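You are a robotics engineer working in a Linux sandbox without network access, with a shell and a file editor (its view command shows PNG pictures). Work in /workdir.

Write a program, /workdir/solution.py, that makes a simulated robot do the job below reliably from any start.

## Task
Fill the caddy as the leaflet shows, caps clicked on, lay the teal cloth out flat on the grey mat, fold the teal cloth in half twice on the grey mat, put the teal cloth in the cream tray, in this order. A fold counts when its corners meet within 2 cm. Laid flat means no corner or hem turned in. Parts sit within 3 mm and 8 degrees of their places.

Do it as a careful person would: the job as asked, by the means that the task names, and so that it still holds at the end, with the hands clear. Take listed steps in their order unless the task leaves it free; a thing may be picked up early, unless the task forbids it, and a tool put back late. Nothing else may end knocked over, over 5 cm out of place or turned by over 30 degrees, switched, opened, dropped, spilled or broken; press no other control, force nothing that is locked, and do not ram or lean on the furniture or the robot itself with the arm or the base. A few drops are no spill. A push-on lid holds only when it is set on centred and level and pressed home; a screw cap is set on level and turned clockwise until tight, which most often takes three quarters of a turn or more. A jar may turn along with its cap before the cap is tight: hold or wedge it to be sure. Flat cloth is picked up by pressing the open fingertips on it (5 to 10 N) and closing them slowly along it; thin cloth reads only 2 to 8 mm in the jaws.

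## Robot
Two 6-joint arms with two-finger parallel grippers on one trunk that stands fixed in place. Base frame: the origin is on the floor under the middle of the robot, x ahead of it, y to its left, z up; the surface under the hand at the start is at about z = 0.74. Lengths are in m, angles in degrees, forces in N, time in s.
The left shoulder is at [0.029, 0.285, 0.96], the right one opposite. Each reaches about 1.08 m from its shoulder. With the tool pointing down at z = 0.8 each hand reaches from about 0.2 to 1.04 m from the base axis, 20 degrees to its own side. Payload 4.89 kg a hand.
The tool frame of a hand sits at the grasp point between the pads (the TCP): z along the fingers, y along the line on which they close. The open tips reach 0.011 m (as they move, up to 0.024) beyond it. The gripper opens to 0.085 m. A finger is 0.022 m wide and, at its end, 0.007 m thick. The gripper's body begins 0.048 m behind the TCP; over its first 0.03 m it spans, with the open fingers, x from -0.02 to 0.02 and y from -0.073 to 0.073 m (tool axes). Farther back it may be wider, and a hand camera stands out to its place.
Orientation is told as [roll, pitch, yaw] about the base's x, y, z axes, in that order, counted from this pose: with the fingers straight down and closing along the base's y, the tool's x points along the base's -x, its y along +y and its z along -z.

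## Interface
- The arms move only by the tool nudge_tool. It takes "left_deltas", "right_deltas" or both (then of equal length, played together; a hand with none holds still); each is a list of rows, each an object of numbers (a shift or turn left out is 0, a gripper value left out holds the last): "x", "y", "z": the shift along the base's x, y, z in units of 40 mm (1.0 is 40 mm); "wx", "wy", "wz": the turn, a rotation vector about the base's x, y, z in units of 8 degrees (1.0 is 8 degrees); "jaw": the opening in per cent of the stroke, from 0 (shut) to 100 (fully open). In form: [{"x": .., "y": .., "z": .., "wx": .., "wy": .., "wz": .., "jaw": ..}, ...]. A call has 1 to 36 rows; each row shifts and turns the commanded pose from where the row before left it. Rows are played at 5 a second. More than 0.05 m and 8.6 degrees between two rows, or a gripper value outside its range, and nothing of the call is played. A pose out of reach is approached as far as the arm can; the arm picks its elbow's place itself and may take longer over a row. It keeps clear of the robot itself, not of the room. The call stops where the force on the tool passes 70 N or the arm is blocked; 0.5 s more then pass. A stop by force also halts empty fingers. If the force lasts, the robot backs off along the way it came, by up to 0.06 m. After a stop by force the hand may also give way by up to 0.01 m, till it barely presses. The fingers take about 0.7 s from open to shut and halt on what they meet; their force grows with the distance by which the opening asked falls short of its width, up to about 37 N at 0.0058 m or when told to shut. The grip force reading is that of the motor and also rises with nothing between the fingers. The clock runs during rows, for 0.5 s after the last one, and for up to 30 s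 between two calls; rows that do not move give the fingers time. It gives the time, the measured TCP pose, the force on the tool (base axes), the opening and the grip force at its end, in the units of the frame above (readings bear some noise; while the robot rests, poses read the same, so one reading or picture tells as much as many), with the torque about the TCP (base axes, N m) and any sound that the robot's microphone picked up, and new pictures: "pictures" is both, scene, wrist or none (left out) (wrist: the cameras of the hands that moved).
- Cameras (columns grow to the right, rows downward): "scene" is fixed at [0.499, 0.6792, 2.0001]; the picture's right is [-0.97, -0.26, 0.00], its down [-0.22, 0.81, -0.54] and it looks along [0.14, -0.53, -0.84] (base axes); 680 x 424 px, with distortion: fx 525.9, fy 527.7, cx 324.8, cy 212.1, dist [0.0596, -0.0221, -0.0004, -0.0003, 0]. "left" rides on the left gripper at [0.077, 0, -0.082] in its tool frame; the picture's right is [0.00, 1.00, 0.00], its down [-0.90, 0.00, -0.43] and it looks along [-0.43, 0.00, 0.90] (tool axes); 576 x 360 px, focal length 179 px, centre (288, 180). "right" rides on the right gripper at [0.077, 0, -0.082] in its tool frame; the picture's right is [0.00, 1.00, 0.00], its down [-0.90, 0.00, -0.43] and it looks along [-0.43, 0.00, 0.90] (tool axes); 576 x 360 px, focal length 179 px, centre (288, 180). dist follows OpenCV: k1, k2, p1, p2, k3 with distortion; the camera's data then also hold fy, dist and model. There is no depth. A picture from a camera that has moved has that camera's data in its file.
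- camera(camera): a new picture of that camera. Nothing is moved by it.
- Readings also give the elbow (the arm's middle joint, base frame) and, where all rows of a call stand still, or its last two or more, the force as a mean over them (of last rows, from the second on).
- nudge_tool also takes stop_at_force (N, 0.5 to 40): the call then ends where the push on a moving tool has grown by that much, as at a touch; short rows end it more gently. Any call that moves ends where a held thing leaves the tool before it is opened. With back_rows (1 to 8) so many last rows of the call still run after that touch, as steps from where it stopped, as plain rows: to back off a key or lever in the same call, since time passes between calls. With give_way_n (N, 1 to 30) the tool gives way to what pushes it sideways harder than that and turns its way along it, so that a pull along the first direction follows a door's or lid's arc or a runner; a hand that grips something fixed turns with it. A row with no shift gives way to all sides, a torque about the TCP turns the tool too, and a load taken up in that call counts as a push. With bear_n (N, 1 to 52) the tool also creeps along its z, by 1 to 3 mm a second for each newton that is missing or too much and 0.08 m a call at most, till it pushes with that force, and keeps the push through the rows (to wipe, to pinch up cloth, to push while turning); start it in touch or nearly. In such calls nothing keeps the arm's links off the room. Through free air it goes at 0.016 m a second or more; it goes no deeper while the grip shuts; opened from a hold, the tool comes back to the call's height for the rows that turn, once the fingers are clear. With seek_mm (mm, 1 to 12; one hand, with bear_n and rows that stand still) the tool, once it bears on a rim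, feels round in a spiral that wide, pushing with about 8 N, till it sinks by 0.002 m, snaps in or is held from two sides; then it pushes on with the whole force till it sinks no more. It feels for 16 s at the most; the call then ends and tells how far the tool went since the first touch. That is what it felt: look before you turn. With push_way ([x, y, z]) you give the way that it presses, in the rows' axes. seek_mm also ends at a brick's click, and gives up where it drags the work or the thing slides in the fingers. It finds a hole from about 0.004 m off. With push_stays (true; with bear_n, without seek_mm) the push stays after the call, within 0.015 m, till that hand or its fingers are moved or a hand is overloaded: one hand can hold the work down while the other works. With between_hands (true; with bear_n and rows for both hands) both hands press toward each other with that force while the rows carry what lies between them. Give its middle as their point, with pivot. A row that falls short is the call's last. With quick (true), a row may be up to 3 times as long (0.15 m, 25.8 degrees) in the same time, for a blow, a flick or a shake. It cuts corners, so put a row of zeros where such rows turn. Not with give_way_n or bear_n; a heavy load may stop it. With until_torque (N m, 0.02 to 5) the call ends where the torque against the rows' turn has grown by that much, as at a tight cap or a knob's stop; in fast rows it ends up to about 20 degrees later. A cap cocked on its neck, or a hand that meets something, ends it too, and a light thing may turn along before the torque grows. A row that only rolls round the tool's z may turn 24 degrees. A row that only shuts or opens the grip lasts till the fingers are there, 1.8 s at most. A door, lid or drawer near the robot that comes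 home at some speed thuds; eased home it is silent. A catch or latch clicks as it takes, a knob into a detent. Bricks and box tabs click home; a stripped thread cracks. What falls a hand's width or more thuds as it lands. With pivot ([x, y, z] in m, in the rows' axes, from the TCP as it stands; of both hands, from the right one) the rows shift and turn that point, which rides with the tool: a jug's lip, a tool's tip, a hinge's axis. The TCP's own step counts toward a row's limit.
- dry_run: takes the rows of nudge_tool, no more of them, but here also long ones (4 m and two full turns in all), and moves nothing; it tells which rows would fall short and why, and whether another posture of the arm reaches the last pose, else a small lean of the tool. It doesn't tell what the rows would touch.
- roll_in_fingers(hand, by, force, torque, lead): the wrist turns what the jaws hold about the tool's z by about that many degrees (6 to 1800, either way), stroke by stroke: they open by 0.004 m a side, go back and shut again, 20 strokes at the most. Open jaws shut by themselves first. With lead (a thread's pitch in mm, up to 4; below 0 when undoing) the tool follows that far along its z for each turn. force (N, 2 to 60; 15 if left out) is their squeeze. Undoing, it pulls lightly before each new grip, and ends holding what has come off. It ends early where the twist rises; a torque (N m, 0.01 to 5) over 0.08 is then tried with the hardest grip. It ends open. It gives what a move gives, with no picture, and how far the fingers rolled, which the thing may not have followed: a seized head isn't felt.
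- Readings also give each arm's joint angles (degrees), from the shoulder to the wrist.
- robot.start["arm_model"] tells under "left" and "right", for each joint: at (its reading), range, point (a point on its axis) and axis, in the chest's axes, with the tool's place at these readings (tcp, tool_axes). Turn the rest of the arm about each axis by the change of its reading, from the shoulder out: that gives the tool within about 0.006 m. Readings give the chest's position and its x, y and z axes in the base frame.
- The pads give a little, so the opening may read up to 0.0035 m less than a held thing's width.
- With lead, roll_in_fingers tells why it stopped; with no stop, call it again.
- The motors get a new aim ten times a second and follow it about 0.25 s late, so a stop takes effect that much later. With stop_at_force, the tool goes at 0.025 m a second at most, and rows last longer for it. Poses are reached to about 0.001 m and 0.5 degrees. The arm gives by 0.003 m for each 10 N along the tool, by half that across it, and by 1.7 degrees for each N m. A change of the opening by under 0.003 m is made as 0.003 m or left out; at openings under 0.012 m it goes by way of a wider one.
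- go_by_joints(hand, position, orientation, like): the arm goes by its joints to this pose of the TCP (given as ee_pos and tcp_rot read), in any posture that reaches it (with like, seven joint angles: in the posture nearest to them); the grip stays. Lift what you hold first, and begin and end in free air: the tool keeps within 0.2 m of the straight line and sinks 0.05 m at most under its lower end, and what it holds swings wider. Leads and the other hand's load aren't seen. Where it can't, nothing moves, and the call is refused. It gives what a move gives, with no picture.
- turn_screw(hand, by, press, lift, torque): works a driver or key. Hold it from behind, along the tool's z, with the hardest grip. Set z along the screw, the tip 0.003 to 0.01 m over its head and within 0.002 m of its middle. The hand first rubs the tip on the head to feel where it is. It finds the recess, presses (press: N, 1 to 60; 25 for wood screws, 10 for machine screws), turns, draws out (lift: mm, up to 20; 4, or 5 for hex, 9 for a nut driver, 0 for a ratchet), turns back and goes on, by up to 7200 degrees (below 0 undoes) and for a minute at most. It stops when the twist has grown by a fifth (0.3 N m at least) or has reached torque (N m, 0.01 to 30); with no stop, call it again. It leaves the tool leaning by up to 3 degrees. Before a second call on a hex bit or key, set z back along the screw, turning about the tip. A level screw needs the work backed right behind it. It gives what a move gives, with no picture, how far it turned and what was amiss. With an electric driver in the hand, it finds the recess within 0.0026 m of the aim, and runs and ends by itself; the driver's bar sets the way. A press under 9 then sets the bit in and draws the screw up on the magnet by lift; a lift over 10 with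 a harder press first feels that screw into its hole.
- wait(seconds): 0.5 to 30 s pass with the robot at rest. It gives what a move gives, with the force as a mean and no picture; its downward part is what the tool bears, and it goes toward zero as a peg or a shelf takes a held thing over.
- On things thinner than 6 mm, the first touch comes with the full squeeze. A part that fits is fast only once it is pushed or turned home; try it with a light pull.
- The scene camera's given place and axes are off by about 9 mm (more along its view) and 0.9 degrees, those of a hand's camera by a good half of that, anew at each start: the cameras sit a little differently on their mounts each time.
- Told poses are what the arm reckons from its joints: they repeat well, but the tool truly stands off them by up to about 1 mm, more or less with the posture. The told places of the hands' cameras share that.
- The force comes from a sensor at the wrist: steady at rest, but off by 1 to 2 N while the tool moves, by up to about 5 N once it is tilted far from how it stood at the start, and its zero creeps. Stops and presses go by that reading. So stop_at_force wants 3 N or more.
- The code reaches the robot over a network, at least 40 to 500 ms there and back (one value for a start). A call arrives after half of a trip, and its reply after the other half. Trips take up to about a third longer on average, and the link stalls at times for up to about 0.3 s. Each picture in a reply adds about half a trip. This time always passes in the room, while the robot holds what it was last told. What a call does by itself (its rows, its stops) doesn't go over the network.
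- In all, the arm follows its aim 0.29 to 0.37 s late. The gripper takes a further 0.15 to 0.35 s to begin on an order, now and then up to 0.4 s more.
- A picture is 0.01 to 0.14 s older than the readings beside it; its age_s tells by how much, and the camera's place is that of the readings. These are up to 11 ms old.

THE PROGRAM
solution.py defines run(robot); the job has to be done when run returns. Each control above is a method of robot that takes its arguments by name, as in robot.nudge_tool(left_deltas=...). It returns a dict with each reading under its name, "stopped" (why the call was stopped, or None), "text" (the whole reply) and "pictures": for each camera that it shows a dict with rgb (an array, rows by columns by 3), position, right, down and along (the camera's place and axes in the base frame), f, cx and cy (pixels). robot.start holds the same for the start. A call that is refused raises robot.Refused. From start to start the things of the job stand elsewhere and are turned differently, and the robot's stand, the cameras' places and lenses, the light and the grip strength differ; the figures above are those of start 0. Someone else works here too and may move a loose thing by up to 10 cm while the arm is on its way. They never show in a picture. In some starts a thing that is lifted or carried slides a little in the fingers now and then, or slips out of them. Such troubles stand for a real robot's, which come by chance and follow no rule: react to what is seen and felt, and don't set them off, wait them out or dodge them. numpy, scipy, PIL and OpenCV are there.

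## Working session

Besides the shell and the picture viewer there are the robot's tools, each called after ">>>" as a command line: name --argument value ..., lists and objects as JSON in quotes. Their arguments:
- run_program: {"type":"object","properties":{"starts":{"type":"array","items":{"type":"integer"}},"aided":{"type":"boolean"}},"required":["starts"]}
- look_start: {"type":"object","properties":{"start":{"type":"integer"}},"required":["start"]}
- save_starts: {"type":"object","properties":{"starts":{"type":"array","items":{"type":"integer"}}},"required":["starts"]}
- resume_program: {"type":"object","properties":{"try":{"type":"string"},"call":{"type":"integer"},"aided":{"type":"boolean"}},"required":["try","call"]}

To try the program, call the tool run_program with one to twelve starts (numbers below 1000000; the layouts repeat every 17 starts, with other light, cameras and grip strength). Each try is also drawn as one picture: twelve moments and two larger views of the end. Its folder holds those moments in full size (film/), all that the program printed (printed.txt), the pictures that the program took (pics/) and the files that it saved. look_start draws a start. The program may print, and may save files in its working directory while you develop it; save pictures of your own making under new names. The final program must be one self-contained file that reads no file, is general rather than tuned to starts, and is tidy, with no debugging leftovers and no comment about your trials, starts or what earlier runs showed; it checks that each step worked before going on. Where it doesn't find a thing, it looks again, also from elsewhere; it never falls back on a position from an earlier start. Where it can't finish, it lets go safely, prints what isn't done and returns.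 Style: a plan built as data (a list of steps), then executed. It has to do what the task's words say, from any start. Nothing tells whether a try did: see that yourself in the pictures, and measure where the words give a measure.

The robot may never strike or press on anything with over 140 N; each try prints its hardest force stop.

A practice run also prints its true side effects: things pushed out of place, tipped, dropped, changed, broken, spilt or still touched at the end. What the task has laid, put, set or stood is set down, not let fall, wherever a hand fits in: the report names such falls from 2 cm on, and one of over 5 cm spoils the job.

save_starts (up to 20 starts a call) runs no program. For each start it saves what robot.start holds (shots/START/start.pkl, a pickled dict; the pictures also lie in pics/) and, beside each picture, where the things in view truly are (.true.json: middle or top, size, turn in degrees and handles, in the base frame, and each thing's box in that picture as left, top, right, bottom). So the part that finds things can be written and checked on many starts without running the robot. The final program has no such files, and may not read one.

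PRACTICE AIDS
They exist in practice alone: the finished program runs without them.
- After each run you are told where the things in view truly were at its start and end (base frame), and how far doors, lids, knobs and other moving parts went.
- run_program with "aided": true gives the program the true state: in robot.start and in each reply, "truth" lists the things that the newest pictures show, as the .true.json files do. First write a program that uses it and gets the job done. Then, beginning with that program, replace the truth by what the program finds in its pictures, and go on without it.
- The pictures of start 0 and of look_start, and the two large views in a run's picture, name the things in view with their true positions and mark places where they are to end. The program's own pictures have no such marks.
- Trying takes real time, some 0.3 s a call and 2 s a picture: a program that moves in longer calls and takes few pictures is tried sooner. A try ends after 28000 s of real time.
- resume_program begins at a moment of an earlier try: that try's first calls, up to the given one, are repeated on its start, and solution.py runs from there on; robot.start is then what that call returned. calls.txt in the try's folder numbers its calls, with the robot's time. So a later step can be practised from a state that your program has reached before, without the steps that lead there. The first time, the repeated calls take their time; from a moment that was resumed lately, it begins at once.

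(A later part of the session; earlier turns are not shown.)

```bash
cd /workdir; grep -v camer runs/007_start7/log.txt | sed -n '20,36p;74,98p' | cut -c1-250; echo; grep -E '^# [0-9]+ (seat|touch|press|hover|pick|placed|neck|inhand|caddy)' runs/007_start7/log.txt | cut -c1-200 | head -52; echo;  grep -E '^# [0-9]+ (seat|hover|pick|placed)' runs/007_start1/log.txt | cut -c1-100 | head -15; grep -v camer runs/007_start1/log.txt | tail -21 | head -6 | cut -c1-250
```

```text
22 28.5 nudge look_from<look_down_on  R [0.7021, -0.2412, 0.885] [0.2, 0.0, 0.1] F[-0.1, -0.4, 0.1] g0.0418 0.1 
# 23 pick lens polish bottle 0.0 [ 0.6255 -0.2406  0.74  ] 0.85
24 30.6 nudge pick_up<set_in_socket  R [0.6253, -0.2403, 0.8404] [-0.1, 0.2, 0.1] F[-0.7, 0.2, 0.3] g0.0415 0.1 
# 25 hover [1.4119 0.3088 0.    ] 0.89
26 33.6 nudge pick_up<set_in_socket  R [0.6254, -0.2406, 0.7907] [-0.1, 0.2, 0.1] F[-0.7, 0.2, 0.6] g0.0415 0.0 
27 34.7 nudge pick_up<set_in_socket  R [0.6255, -0.2406, 0.7909] [-0.1, 0.2, 0.1] F[-0.8, 0.0, 0.5] g0.0415 0.0 
28 36.9 nudge set_gap<pick_up  R [0.6255, -0.2406, 0.7909] [-0.1, 0.2, 0.1] F[-0.51, 0.14, 0.54] g0.026 31.3 
29 38.0 nudge pick_up<set_in_socket  R [0.6253, -0.2406, 0.8105] [-0.1, 0.2, 0.1] F[-0.6, 0.4, -0.4] g0.026 30.8 
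30 39.4 nudge pick_up<set_in_socket  R [0.6257, -0.2409, 0.9154] [-0.1, 0.2, 0.1] F[0.0, 0.4, -0.4] g0.026 30.8 
31 41.5 nudge set_in_socket  R [0.8427, -0.3349, 0.9149] [0.0, -0.1, 0.1] F[-0.5, 0.0, -0.5] g0.026 31.0 
# 32 caddy Caddy(centre=array([ 0.8148, -0.2745]), yaw=np.float64(0.11878529374055481)) inhand (array([ 0.8447, -0.3343,  0.8645]), 0.870241105556488) [ 0.8428 -0.3349  0.8645]
33 43.4 nudge set_in_socket  R [0.8422, -0.3349, 0.8231] [0.0, -0.2, 0.1] F[-0.5, 0.1, 0.0] g0.026 30.8 
34 44.6 nudge set_in_socket  R [0.8421, -0.3349, 0.8185] [0.0, -0.2, 0.1] F[-0.2, 0.2, 0.1] g0.026 30.5 
35 47.3 nudge set_in_socket  R [0.8421, -0.3348, 0.796] [0.0, -0.2, 0.1] F[0.2, 0.1, 0.5] g0.026 30.9 stopped in row 10 (right hand): the force on the tool changed by as much as was asked; the commanded pose now lies on the row's line, as far along a
# 35 seat [-0.3539  0.1488  1.5622]
36 48.6 nudge set_gap<let_go  R [0.842, -0.3348, 0.796] [0.0, -0.2, 0.1] F[-0.21, 0.03, 0.41] g0.0357 0.2 
37 50.2 nudge let_go<set_in_socket  R [0.8423, -0.3349, 0.8437] [0.0, -0.2, 0.1] F[-0.1, -0.1, -0.1] g0.0357 0.2 
# 73 seat [0.3382 0.3277 1.6729]
74 101.0 nudge set_gap<let_go  R [0.8427, -0.2144, 0.8135] [0.1, 0.0, 0.1] F[-0.24, 0.16, 0.3] g0.0431 0.1 
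75 102.5 nudge let_go<set_in_socket  R [0.8427, -0.2145, 0.8612] [0.1, 0.0, 0.1] F[-0.2, 0.1, -0.6] g0.0431 0.0 
76 103.6 nudge let_go<set_in_socket  R [0.8424, -0.2148, 0.8899] [0.1, 0.0, 0.1] F[-0.6, 0.0, 0.1] g0.0431 0.0 
77 105.5 nudge look_from<look_down_on  R [0.8717, -0.2745, 0.8899] [0.0, -0.2, 0.0] F[-0.4, 0.2, 0.3] g0.0853 0.0 
# 78 placed screen spray bottle [1.0863 1.7744] 0.87 Caddy(centre=array([ 0.8143, -0.2748]), yaw=np.float64(0.0943181710263302))
79 107.4 nudge look_from<look_down_on  R [0.919, -0.3342, 0.885] [0.0, -0.2, 0.0] F[-0.3, 0.4, 0.1] g0.0853 0.1 
# 80 neck [-0.0225  0.1976] 0.79234379529953
81 109.6 nudge look_from<look_down_on  R [0.7814, -0.3416, 0.8854] [0.0, 0.4, 15.0] F[0.2, -0.2, 0.5] g0.0381 0.1 
# 82 pick green cap 15.0 [ 0.7069 -0.3602  0.74  ] 0.94
83 111.8 nudge pick_up<put_cap_on  R [0.7072, -0.3598, 0.7955] [-0.1, -0.2, 15.0] F[-0.1, 0.3, 0.5] g0.0381 0.0 
# 84 hover [0.1838 0.3796 0.    ] 0.96
85 113.9 nudge pick_up<put_cap_on  R [0.7069, -0.3603, 0.7673] [-0.1, -0.2, 15.0] F[-0.3, 0.0, 0.4] g0.0381 0.1 
86 115.1 nudge pick_up<put_cap_on  R [0.7069, -0.3603, 0.7673] [-0.1, -0.3, 15.0] F[-0.1, 0.1, 0.2] g0.0381 0.0 
87 117.5 nudge set_gap<pick_up  R [0.7069, -0.3603, 0.7673] [-0.1, -0.3, 15.0] F[-0.14, -0.06, 0.36] g0.022 34.1 
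88 118.8 nudge pick_up<put_cap_on  R [0.7071, -0.3604, 0.788] [-0.1, -0.3, 15.0] F[-0.2, -0.2, 0.0] g0.022 34.4 
89 120.2 nudge pick_up<put_cap_on  R [0.7064, -0.3603, 0.8923] [-0.1, -0.2, 15.0] F[0.0, -0.1, -0.1] g0.022 34.4 
90 121.9 nudge put_cap_on  R [0.8421, -0.3338, 0.893] [0.3, 0.2, 0.3] F[-0.5, 0.2, -0.3] g0.022 34.3 
# 91 inhand (array([ 0.8414, -0.3353,  0.8653]), 0.9381595253944397) [ 0.842  -0.3337  0.8653]
92 123.5 nudge put_cap_on  R [0.8429, -0.3349, 0.8465] [0.3, 0.2, 0.3] F[-0.3, 0.0, 0.4] g0.022 34.5 
93 124.7 nudge put_cap_on  R [0.8427, -0.335, 0.843] [-0.1, -0.2, -0.2] F[0.1, 0.3, 0.2] g0.022 34.1 
94 127.6 nudge put_cap_on  R [0.843, -0.3348, 0.8277] [-0.1, -0.2, -0.2] F[-0.2, 0.1, 1.0] g0.022 34.2 stopped in row 11 (right hand): the force on the tool changed by as much as was asked; the commanded pose now lies on the row's line, as far along 
# 94 touch [ 0.6289 -0.2688  4.0156]
95 129.3 nudge put_cap_on<_run_code  R [0.8434, -0.3347, 0.8272] [-0.1, -0.4, -0.2] F[-0.41, -0.02, 7.91] g0.022 34.1 
# 95 press 10 [ 1.0289 -0.1688  3.5156]

# 23 pick lens polish bottle 0.0 [ 0.6255 -0.2406  0.74  ] 0.85
# 25 hover [1.4119 0.3088 0.    ] 0.89
# 32 caddy Caddy(centre=array([ 0.8148, -0.2745]), yaw=np.float64(0.11878529374055481)) inhand (array([ 0.8447, -0.3343,  0.8645]), 0.870241105556488) [ 0.8428 -0.3349  0.8645]
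# 35 seat [-0.3539  0.1488  1.5622]
# 40 placed lens polish bottle [ 0.6348 -0.4839] 0.81 Caddy(centre=array([ 0.8145, -0.2748]), yaw=np.float64(0.06335901832620212))
# 42 pick alcohol bottle 0.0 [ 0.6651 -0.1797  0.74  ] 0.9
# 44 hover [1.4387 0.3083 0.    ] 0.9
# 51 caddy Caddy(centre=array([ 0.8144, -0.2745]), yaw=np.float64(0.11280632034590511)) inhand (array([ 0.8448, -0.2737,  0.8642]), 0.8856405019760132) [ 0.8419 -0.2745  0.8642]
# 54 seat [ 0.194  -0.0869 13.0809]
# 59 placed alcohol bottle [ 0.6517 -0.0954] 0.83 Caddy(centre=array([ 0.8145, -0.2748]), yaw=np.float64(0.09701538991144863))
# 61 pick screen spray bottle 0.0 [ 0.6143 -0.3542  0.74  ] 0.95
# 63 hover [1.1498 0.209  0.    ] 0.93
# 70 caddy Caddy(centre=array([ 0.8148, -0.2752]), yaw=np.float64(0.10259451978209129)) inhand (array([ 0.8439, -0.2143,  0.8649]), 0.9244575500488281) [ 0.8422 -0.2144  0.8649]
# 73 seat [0.3382 0.3277 1.6729]
# 78 placed screen spray bottle [1.0863 1.7744] 0.87 Caddy(centre=array([ 0.8143, -0.2748]), yaw=np.float64(0.0943181710263302))
# 80 neck [-0.0225  0.1976] 0.79234379529953
# 82 pick green cap 15.0 [ 0.7069 -0.3602  0.74  ] 0.94
# 84 hover [0.1838 0.3796 0.    ] 0.96
# 91 inhand (array([ 0.8414, -0.3353,  0.8653]), 0.9381595253944397) [ 0.842  -0.3337  0.8653]
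# 94 touch [ 0.6289 -0.2688  4.0156]
# 95 press 10 [ 1.0289 -0.1688  3.5156]
# 96 press 18 [ 0.8289 -0.2688  2.6156]
# 97 press 28 [ 2.0289 -0.1688 -1.8844]
# 105 neck [-0.5334  0.0057] 0.8686608672142029
# 107 pick red cap 0.0 [ 0.5504 -0.386   0.74  ] 0.9
# 109 hover [0.0565 0.233  0.    ] 0.97
# 116 inhand (array([ 0.8418, -0.2741,  0.8649]), 0.9613737463951111) [ 0.8419 -0.2743  0.8649]
# 119 touch [ 0.7926 -0.2808  3.1622]
# 120 press 10 [ 0.7926 -0.5808  2.8622]
# 121 press 18 [ 1.1926 -0.2808  1.9622]
# 122 press 28 [ 1.9926 -0.2808 -1.7378]
# 130 neck [-0.2661  1.1632] 0.8998833298683167
# 132 pick blue cap 0.0 [ 0.6441 -0.2913  0.74  ] 0.96
# 134 hover [ 0.1753 -0.128   0.    ] 0.96
# 141 inhand (array([ 0.8425, -0.2143,  0.8648]), 0.9595543742179871) [ 0.8421 -0.2137  0.8648]
# 144 touch [-0.2153  0.2008  4.0809]
# 145 press 10 [0.2847 0.1008 3.5809]
# 146 press 18 [ 0.3847 -0.0992  2.4809]
# 147 press 28 [ 0.8847  0.0008 -2.1191]
# 155 pick putty pot 0.0 [ 0.5978 -0.1747  0.74  ] 0.9
# 157 hover [1.3539 0.1032 0.    ] 0.92
# 164 caddy Caddy(centre=array([ 0.8152, -0.2743]), yaw=np.float64(0.09062873696017)) inhand (array([ 0.7881, -0.3531,  0.8646]), 0.6984084844589233) [ 0.7871 -0.3536  0.8646]
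# 167 seat [0.2652 0.4782 1.3397]
# 172 placed putty pot [ 0.4329 -1.0493] 0.85 Caddy(centre=array([ 0.8148, -0.2743]), yaw=np.float64(0.09211787516152298))
# 174 pick air blower 0.0 [ 0.7058 -0.2417  0.74  ] 0.97
# 176 hover [0.3525 0.1337 0.    ] 0.95
# 187 pick air blower 0.0 [ 0.7056 -0.2409  0.74  ] 0.97
# 189 hover [ 0.9239 -0.1014  0.    ] 0.95
# 200 pick air blower 0.0 [ 0.7056 -0.2407  0.74  ] 0.96
# 202 hover [ 0.9058 -0.1202  0.    ] 0.95
# 213 pick air blower 0.0 [ 0.7056 -0.24    0.74  ] 0.97
# 215 hover [0.7905 0.1405 0.    ] 0.95

# 23 pick lens polish bottle 0.0 [ 0.8506 -0.6161  0.74  ] 0.93
# 25 hover [ 0.35  -0.055  0.   ] 0.94
# 35 seat [-0.5527  0.6462  1.1081]
# 40 placed lens polish bottle [ 0.8256 -0.3119] 0.89 Caddy(centre=array([ 0.9636, -0.425 ]), yaw=np
# 42 pick alcohol bottle -22.5 [ 0.7514 -0.3856  0.74  ] 0.91
# 44 hover [ 0.4981 -0.2407  0.    ] 0.93
# 54 seat [ 0.1085 -0.3152  0.522 ]
# 59 placed alcohol bottle [ 1.4973 -1.0339] 0.9 Caddy(centre=array([ 0.9634, -0.425 ]), yaw=np.floa
# 61 pick screen spray bottle 0.0 [ 0.7184 -0.3093  0.74  ] 0.96
# 63 hover [0.3595 0.0962 0.    ] 0.95
# 73 seat [-0.4254  0.0525  0.5003]
# 78 placed screen spray bottle [1.0964 0.9437] 0.92 Caddy(centre=array([ 0.9635, -0.4253]), yaw=np.
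# 82 pick green cap 0.0 [ 0.8381 -0.6538  0.74  ] 0.0
# 90 pick green cap 15.0 [ 1.0001 -0.4923  0.74  ] 0.64
# 92 hover [10.2965 -2.4704  0.    ] 0.67
110 171.2 nudge look_from<survey  R [0.8611, -0.5658, 0.97] [0.0, 0.2, 0.1] F[0.1, 0.4, 0.5] g0.0849 0.1 
# 111 survey green cap [ 1.0179 -0.4715] 0.6
# 111 survey red cap [ 0.6945 -0.5693] 0.72
# 111 survey blue cap [ 0.783  -0.6144] 0.88
# 111 survey putty pot [ 0.8191 -0.338 ] 0.87
# 111 survey air blower [ 0.7701 -0.4785] 0.86
```

```bash
cd /workdir && ls && wc -l dev/*.py && cat mk.sh && cat dev/a_geom.py dev/b_view.py
```

```text
__pycache__
dev
lib.py
logs.py
mk.sh
mont.py
pics
runs
shots
solution.py
start0
t_cal.py
t_geo.py
t_parts.py
truth.py
v
  113 dev/a_geom.py
  238 dev/b_view.py
   98 dev/c_rig.py
  222 dev/d_parts.py
   45 dev/devlog.py
   18 dev/e1.py
   23 dev/e2.py
   76 dev/e_room.py
  211 dev/f_caddy.py
   56 dev/lib0.py
    9 dev/x_caddy.py
   18 dev/x_cal.py
 1127 total
#!/bin/bash
# usage: mk.sh main-file...   (development build with logging)
cd /workdir; cat dev/[a-h]_*.py > lib.py; cat lib.py "$@" dev/devlog.py > solution.py; python3 -m py_compile solution.py
printf 'def note(*a): print(*a)\ndef keep(n,i): cv2.imwrite("/workdir/v/k_"+n+".png",i)\n' >> lib.py
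"""Fills the cleaning caddy, then spreads the teal cloth, folds it twice and puts it in the tray."""
from collections import namedtuple

import cv2
import numpy as np
from scipy import ndimage
from scipy.optimize import least_squares
from scipy.spatial.transform import Rotation

HANDS = ("left", "right")
OTHER = {"left": "right", "right": "left"}
SIDE = {"left": 1.0, "right": -1.0}
UP = np.array([0.0, 0.0, 1.0])
FINGERS_DOWN = np.diag([-1.0, 1.0, -1.0])
STROKE = 0.085

TABLE_Z = 0.74
MAT_SIDE, MAT_Z = 0.38, TABLE_Z + 0.002


class Failed(Exception):
    """A step can't be finished."""


# ---------------------------------------------------------------- geometry

def unit(v):
    return np.asarray(v, float) / max(np.linalg.norm(v), 1e-12)


def dist(a, b):
    return float(np.linalg.norm(np.subtract(a, b)))


def at(xy, z):
    return np.array([xy[0], xy[1], z], float)


def heading(degrees):
    return np.array([np.cos(np.radians(degrees)), np.sin(np.radians(degrees))])


def frame(degrees):
    return np.column_stack([heading(degrees), heading(degrees + 90)])


def bearing(v):
    return float(np.degrees(np.arctan2(v[1], v[0])))


def wrap(degrees, period=360.0):
    return (degrees + period / 2) % period - period / 2


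def across(v):
    return np.array([-v[1], v[0]])


def turn(rotvec_degrees):
    return Rotation.from_rotvec(rotvec_degrees, degrees=True).as_matrix()


def rotvec(matrix):
    return Rotation.from_matrix(matrix).as_rotvec(degrees=True)


def down(yaw=0.0, lean=(0.0, 0.0)):
    """Tool axes with the fingers down; lean is the way they point off plumb, its length in degrees."""
    return turn([lean[1], -lean[0], 0.0]) @ turn(yaw * UP) @ FINGERS_DOWN


def tip_reach(gap):
    """How far the finger tips stand beyond the TCP at this opening."""
    link = 0.0572
    return 0.024 - link + np.sqrt(link ** 2 - (gap / 2 - 0.005) ** 2)


class ArmModel:
    """Kinematics of one arm, to tell beforehand which poses it reaches."""

    def __init__(self, model, chest_position, chest_axes):
        chest = np.array(chest_axes, float).T
        self.used = [i for i, axis in enumerate(model["axis"]) if np.any(axis)]
        self.zero = np.array(model["at"])[self.used]
        self.range = np.array(model["range"])[self.used]
        self.points = np.array(model["point"])[self.used] @ chest.T + chest_position
        self.axes = np.array(model["axis"])[self.used] @ chest.T
        self.tcp = chest @ model["tcp"] + chest_position
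        self.tool = chest @ np.array(model["tool_axes"]).T

    def forward(self, joints):
        rotation, shift, axes, points = np.eye(3), np.zeros(3), [], []
        for step, axis, point in zip(turn(self.axes * (joints - self.zero)[:, None]), self.axes, self.points):
            axes.append(rotation @ axis)
            points.append(rotation @ point + shift)
            shift = shift + rotation @ (point - step @ point)
            rotation = rotation @ step
        return rotation @ self.tcp + shift, rotation @ self.tool, np.array(axes), np.array(points)

    def solve(self, position, axes, joints):
        """Joint angles for the pose, near the given ones; None if it is out of easy reach."""
        for _ in range(40):
            tcp, tool, joint_axes, points = self.forward(joints)
            error = np.r_[position - tcp, 0.3 * np.radians(rotvec(axes @ tool.T))]
            if np.linalg.norm(error) < 3e-4:
                within = np.all((joints > self.range[:, 0] + 3) & (joints < self.range[:, 1] - 3))
                return joints if within and joints[2] > 16 and 20 < joints[4] < 160 else None
            jacobian = np.vstack([np.cross(joint_axes, tcp - points).T, 0.3 * joint_axes.T])
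            step = np.degrees(np.linalg.solve(jacobian.T @ jacobian + 1e-4 * np.eye(6), jacobian.T @ error))
            joints = joints + step * min(1.0, 20 / np.abs(step).max())
        return None


# ---------------------------------------------------------------- pictures

MAT_GREY = np.array([160.0, 162.0, 166.0])
# Hue, half its range, and the saturation from which it counts.
HUES = {"red": (0, 12, 0.5), "orange": (24, 12, 0.58), "yellow": (50, 15, 0.48), "green": (128, 32, 0.3),
        "teal": (182, 24, 0.27), "blue": (222, 20, 0.36), "purple": (278, 32, 0.3)}


def ramp(value, zero, one):
    return np.clip((value - zero) / (one - zero), 0, 1)


def disc(radius):
    y, x = np.mgrid[-int(radius):int(radius) + 1, -int(radius):int(radius) + 1]
    return (np.hypot(x, y) <= radius).astype(np.uint8)


class Camera:
    """What has been learnt of a camera: how it really sits on its mount, and its colour cast."""

    def __init__(self):
        self.mount = np.zeros(6)
        self.gain = np.ones(3)


class View:
    """One picture, with the means to go between its pixels and the base frame."""

    def __init__(self, picture, camera, gap=None):
        self.raw = np.asarray(picture["rgb"], np.float32)
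        self.camera = camera
        self.told_axes = Rotation.from_matrix(
            np.column_stack([picture["right"], picture["down"], picture["along"]])).as_matrix()
        self.told_origin = np.array(picture["position"], float)
        self.focal = np.array([picture["f"], picture.get("fy", picture["f"])])
        self.centre = np.array([picture["cx"], picture["cy"]]) - 0.5
        self.radial = np.asarray(picture.get("dist", np.zeros(5)))[:2]
        self.gap = gap
        self.clear = np.ones(self.raw.shape[:2], np.float32)
        self.refresh()

    def refresh(self):
        self.axes, self.origin = self.pose(self.camera.mount)
        self.rgb = self.raw * self.camera.gain.astype(np.float32)
        self.colours = {}
        if self.gap is not None:
            self.hide_gripper(self.gap)

    def pose(self, mount):
        return self.told_axes @ turn(mount[3:]), self.told_origin + self.told_axes @ mount[:3]

    def hide_gripper(self, gap):
        """Marks the pixels that a hand's own gripper may cover."""
        to_camera = np.array([[0.0, 1.0, 0.0], [-0.903, 0.0, -0.43], [-0.43, 0.0, 0.903]])
        half, tip, mount = gap / 2, tip_reach(gap), self.camera.mount
        boxes = [((-0.022, 0.022), (-0.04, 0.04), (-0.075, -0.046))]
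        for s in (-1, 1):
            boxes.append(((-0.011, 0.011), (s * half, s * (half + 0.007)), (tip - 0.04, tip - 0.003)))
            boxes.append(((-0.008, 0.008), (s * half, s * (half + 0.014)), (tip - 0.04, tip - 0.012)))
            boxes.append(((-0.014, 0.014), (s * 0.7 * half, s * (half + 0.028)), (-0.06, tip - 0.041)))
        covered = np.zeros(self.raw.shape[:2], np.uint8)
        for box in boxes:
            corners = np.array(np.meshgrid(*box)).reshape(3, -1).T
            q = ((corners - [0.077, 0.0, -0.082]) @ to_camera.T - mount[:3]) @ turn(mount[3:])
            pixels = q[:, :2] / q[:, 2:] * self.focal + self.centre
            cv2.fillConvexPoly(covered, cv2.convexHull(np.round(pixels).astype(np.int32)), 1)
        self.clear = 1 - cv2.dilate(covered, disc(3 if mount.any() else 18)).astype(np.float32)

    def colour(self, name):
        """How surely each pixel has this colour, from 0 to 1."""
        if name not in self.colours:
            hue, saturation, value = cv2.split(cv2.cvtColor(cv2.GaussianBlur(self.rgb, (0, 0), 0.5), cv2.COLOR_RGB2HSV))
            if name == "pale":
                likeness = ramp(saturation, 0.26, 0.14) * ramp(value, 70, 100)
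            elif name == "wood":
                likeness = ramp(np.abs(wrap(hue - 18)), 25, 15) * ramp(saturation, 0.18, 0.26) * ramp(value, 35, 55)
            elif name == "edge":
                likeness = ramp(cv2.morphologyEx(np.log(value * (1 - saturation) + 10), cv2.MORPH_GRADIENT, disc(1)), 0.04, 0.2)
            else:
                middle, width, least = HUES[name]
                likeness = (ramp(np.abs(wrap(hue - middle)), 1.3 * width, 0.7 * width)
                            * ramp(saturation, least - 0.09, least + 0.09) * ramp(saturation * value, 8, 20))
            self.colours[name] = likeness.astype(np.float32)
        return self.colours[name]

    def project(self, points, mount=None):
        axes, origin = (self.axes, self.origin) if mount is None else self.pose(mount)
        q = (np.asarray(points) - origin) @ axes
        flat = q[..., :2] / np.maximum(q[..., 2:], 1e-4)
        r2 = np.minimum((flat ** 2).sum(-1, keepdims=True), 1.5)
        return flat * (1 + self.radial[0] * r2 + self.radial[1] * r2 ** 2) * self.focal + self.centre

    def rays(self, pixels, mount=None):
        axes = self.axes if mount is None else self.pose(mount)[0]
        flat = (np.asarray(pixels, float) - self.centre) / self.focal
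        r2 = (flat ** 2).sum(-1, keepdims=True)
        flat = flat / (1 + self.radial[0] * r2 + self.radial[1] * r2 ** 2)
        return np.concatenate([flat, np.ones_like(r2)], -1) @ axes.T

    def on_plane(self, pixels, z, mount=None):
        origin = self.origin if mount is None else self.pose(mount)[1]
        rays = self.rays(pixels, mount)
        return (origin + rays * (z - origin[2]) / np.minimum(rays[..., 2:], -1e-6))[..., :2]

    def sample(self, pixels, image=None):
        """The image (the colours, if none is given) at these pixels; zero outside the picture."""
        image = self.rgb if image is None else image
        flat = np.clip(pixels, -9, 9999).reshape(-1, 2).astype(np.float32)
        padded = np.pad(flat, ((0, -len(flat) % 1024), (0, 0))).reshape(-1, 1024, 2)
        values = cv2.remap(image, padded, None, cv2.INTER_LINEAR)
        return values.reshape(-1, *image.shape[2:])[:len(flat)].reshape(pixels.shape[:-1] + image.shape[2:])

    def sees(self, pixels):
        return self.sample(pixels, self.clear) > 0.99


class Grid:
    """A rectangle of the table as a raster: rows run along x, columns along y."""

    def __init__(self, low, high, cell):
        self.low, self.cell = np.array(low, float), cell
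        self.xy = np.stack(np.meshgrid(np.arange(low[0], high[0], cell), np.arange(low[1], high[1], cell),
                                       indexing="ij"), -1)

    def pixels(self, view, z):
        return view.project(lifted(self.xy, z))

    def best(self, score):
        return self.xy[np.unravel_index(np.argmax(score), score.shape)].copy()

    def index(self, xy):
        return (np.asarray(xy) - self.low) / self.cell

    def read(self, image, xy):
        return ndimage.map_coordinates(np.asarray(image, np.float32), np.moveaxis(self.index(xy), -1, 0), order=1)


def lifted(xy, z):
    return np.concatenate([xy, np.broadcast_to(z, xy.shape[:-1])[..., None]], -1)


def square_outline(centre, yaw, side, count, margin):
    """Points along the four sides of a square, and the outward direction at each."""
    normals = np.repeat([heading(yaw + 90 * k) for k in range(4)], count, 0)
    along = np.tile(np.linspace(-1, 1, count) * (side / 2 - margin), 4)[:, None]
    return centre + normals * side / 2 + along * normals[:, ::-1] * [-1, 1], normals


def square_search(grid, image, side, band):
    """Centre, yaw and contrast of the square that is highest in the image just inside its edge, against outside."""
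    reach = int(0.75 * side / grid.cell) + int(band / grid.cell) + 1
    offsets = np.stack(np.mgrid[-reach:reach + 1, -reach:reach + 1], -1) * grid.cell
    found = []
    for yaw in np.arange(-45, 45, 3.0):
        edge = np.maximum(np.abs(offsets @ heading(yaw)), np.abs(offsets @ heading(yaw + 90))) - side / 2
        inside, outside = (edge < 0) & (edge > -band), (edge > 0) & (edge < band)
        kernel = (inside / inside.sum() - outside / outside.sum()).astype(np.float32)
        score = cv2.filter2D(image.astype(np.float32), -1, kernel, borderType=cv2.BORDER_CONSTANT)
        found.append((score.max(), yaw, grid.best(score)))
    contrast, yaw, centre = max(found, key=lambda f: f[0])
    return centre, yaw, contrast


def edge_pixels(view, image, points, normals, reach):
    """Where the image falls most steeply on the way outward through each point: pixels, and by how much it falls."""
    start = view.project(points)
    way = view.project(points + normals * 1e-3) - start
    span = np.clip(np.linalg.norm(way, axis=-1, keepdims=True) * reach / 1e-3, 2.0, 25.0)
    way = way / np.maximum(np.linalg.norm(way, axis=-1, keepdims=True), 1e-9)
    pixels = start[:, None] + (np.linspace(-1, 1, 41) * span)[..., None] * way[:, None]
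    fall = view.sample(pixels - 0.8 * way[:, None], image) - view.sample(pixels + 0.8 * way[:, None], image)
    top = fall.max(1, keepdims=True)
    peak = np.argmax(fall, 1)
    close = np.abs(np.arange(41) - peak[:, None]) * span / 20 < 1.8
    weight = np.clip(fall - 0.6 * top, 0, None) * close + 1e-9
    found = (pixels * weight[..., None]).sum(1) / weight.sum(1, keepdims=True)
    seen = view.sees(found - 3 * way) & view.sees(found + 3 * way) & (peak > 0) & (peak < 40)
    return found, np.where(seen, top[:, 0], 0.0), way


def warmth(rgb):
    return (rgb[..., 0] - rgb[..., 2]) / (rgb[..., 0] + rgb[..., 2] + 10)


Square = namedtuple("Square", "centre yaw")


def find_mat(views):
    """The grey mat, roughly: a square of its size that is paler and cooler than the wood around it."""
    grid = Grid((0.1, -0.9), (1.4, 0.9), 0.005)
    total, count = 0.0, 0.0
    for view in views:
        pixels = grid.pixels(view, MAT_Z)
        rgb, seen = view.sample(pixels), view.sees(pixels)
        wood = np.clip((warmth(rgb) - 0.08) / 0.08, 0, 1)
        pale = np.clip((rgb.min(-1) - 90) / 30, 0, 1) * (1 - wood)
        total, count = total + (pale - wood) * seen, count + seen
    centre, yaw, contrast = square_search(grid, total / np.maximum(count, 1), MAT_SIDE, 0.025)
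    return Square(centre, yaw) if contrast > 0.7 else None


def calibrate(camera, views, mat):
    """Fits the camera's mount and the mat's place to the mat's edges in several views; None if they don't agree."""
    values = np.r_[camera.mount, mat.centre, mat.yaw, MAT_SIDE]
    spread = np.r_[[0.006] * 3, [0.8] * 3]
    for reach, tolerance in ((0.03, 3.0), (0.012, 0.7), (0.004, 0.3), (0.003, 0.2)):
        points, normals = square_outline(values[6:8], values[8], values[9], 60, 0.025)
        sides, edges = np.repeat(np.arange(4), 60), []
        for view in views:
            found, fall, way = edge_pixels(view, view.rgb[..., 2].copy(), lifted(points, MAT_Z), lifted(normals, 0), reach)
            inner, outer = view.sample(found - 3 * way), view.sample(found + 3 * way)
            good = (fall > 20) & (warmth(outer) - warmth(inner) > 0.1) & (inner.min(1) > 90)
            size = np.linalg.norm(view.on_plane(found + way, MAT_Z) - view.on_plane(found, MAT_Z), axis=1)
            edges.append((view, found[good], sides[good], size[good]))

        def misfit(v):
            outward = np.array([heading(v[8] + 90 * k) for k in range(4)])
            off = [(((view.on_plane(found, MAT_Z, v[:6]) - v[6:8]) * outward[side]).sum(1) - v[9] / 2) / size
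                   for view, found, side, size in edges]
            return np.concatenate(off + [0.2 * v[:6] / spread, [0.2 * (v[9] - MAT_SIDE) / 0.001]])

        fit = least_squares(misfit, values, loss="cauchy", f_scale=tolerance, x_scale=np.r_[spread, 0.01, 0.01, 1, 0.01])
        values = fit.x
        camera.mount = values[:6]
        for view in views:
            view.refresh()
    if np.sum(np.abs(fit.fun) < 0.4) < 80 * len(views):
        camera.mount = np.zeros(6)
        return None
    inside = lifted(square_outline(values[6:8], values[8], 0.6 * MAT_SIDE, 30, 0)[0], MAT_Z)
    greys = np.vstack([v.sample(v.project(inside), v.raw)[v.sees(v.project(inside))] for v in views])
    camera.gain = MAT_GREY / np.median(greys, 0)
    for view in views:
        view.refresh()
    calibrate.fit = fit  #DEV
    return Square(values[6:8], values[8])
```

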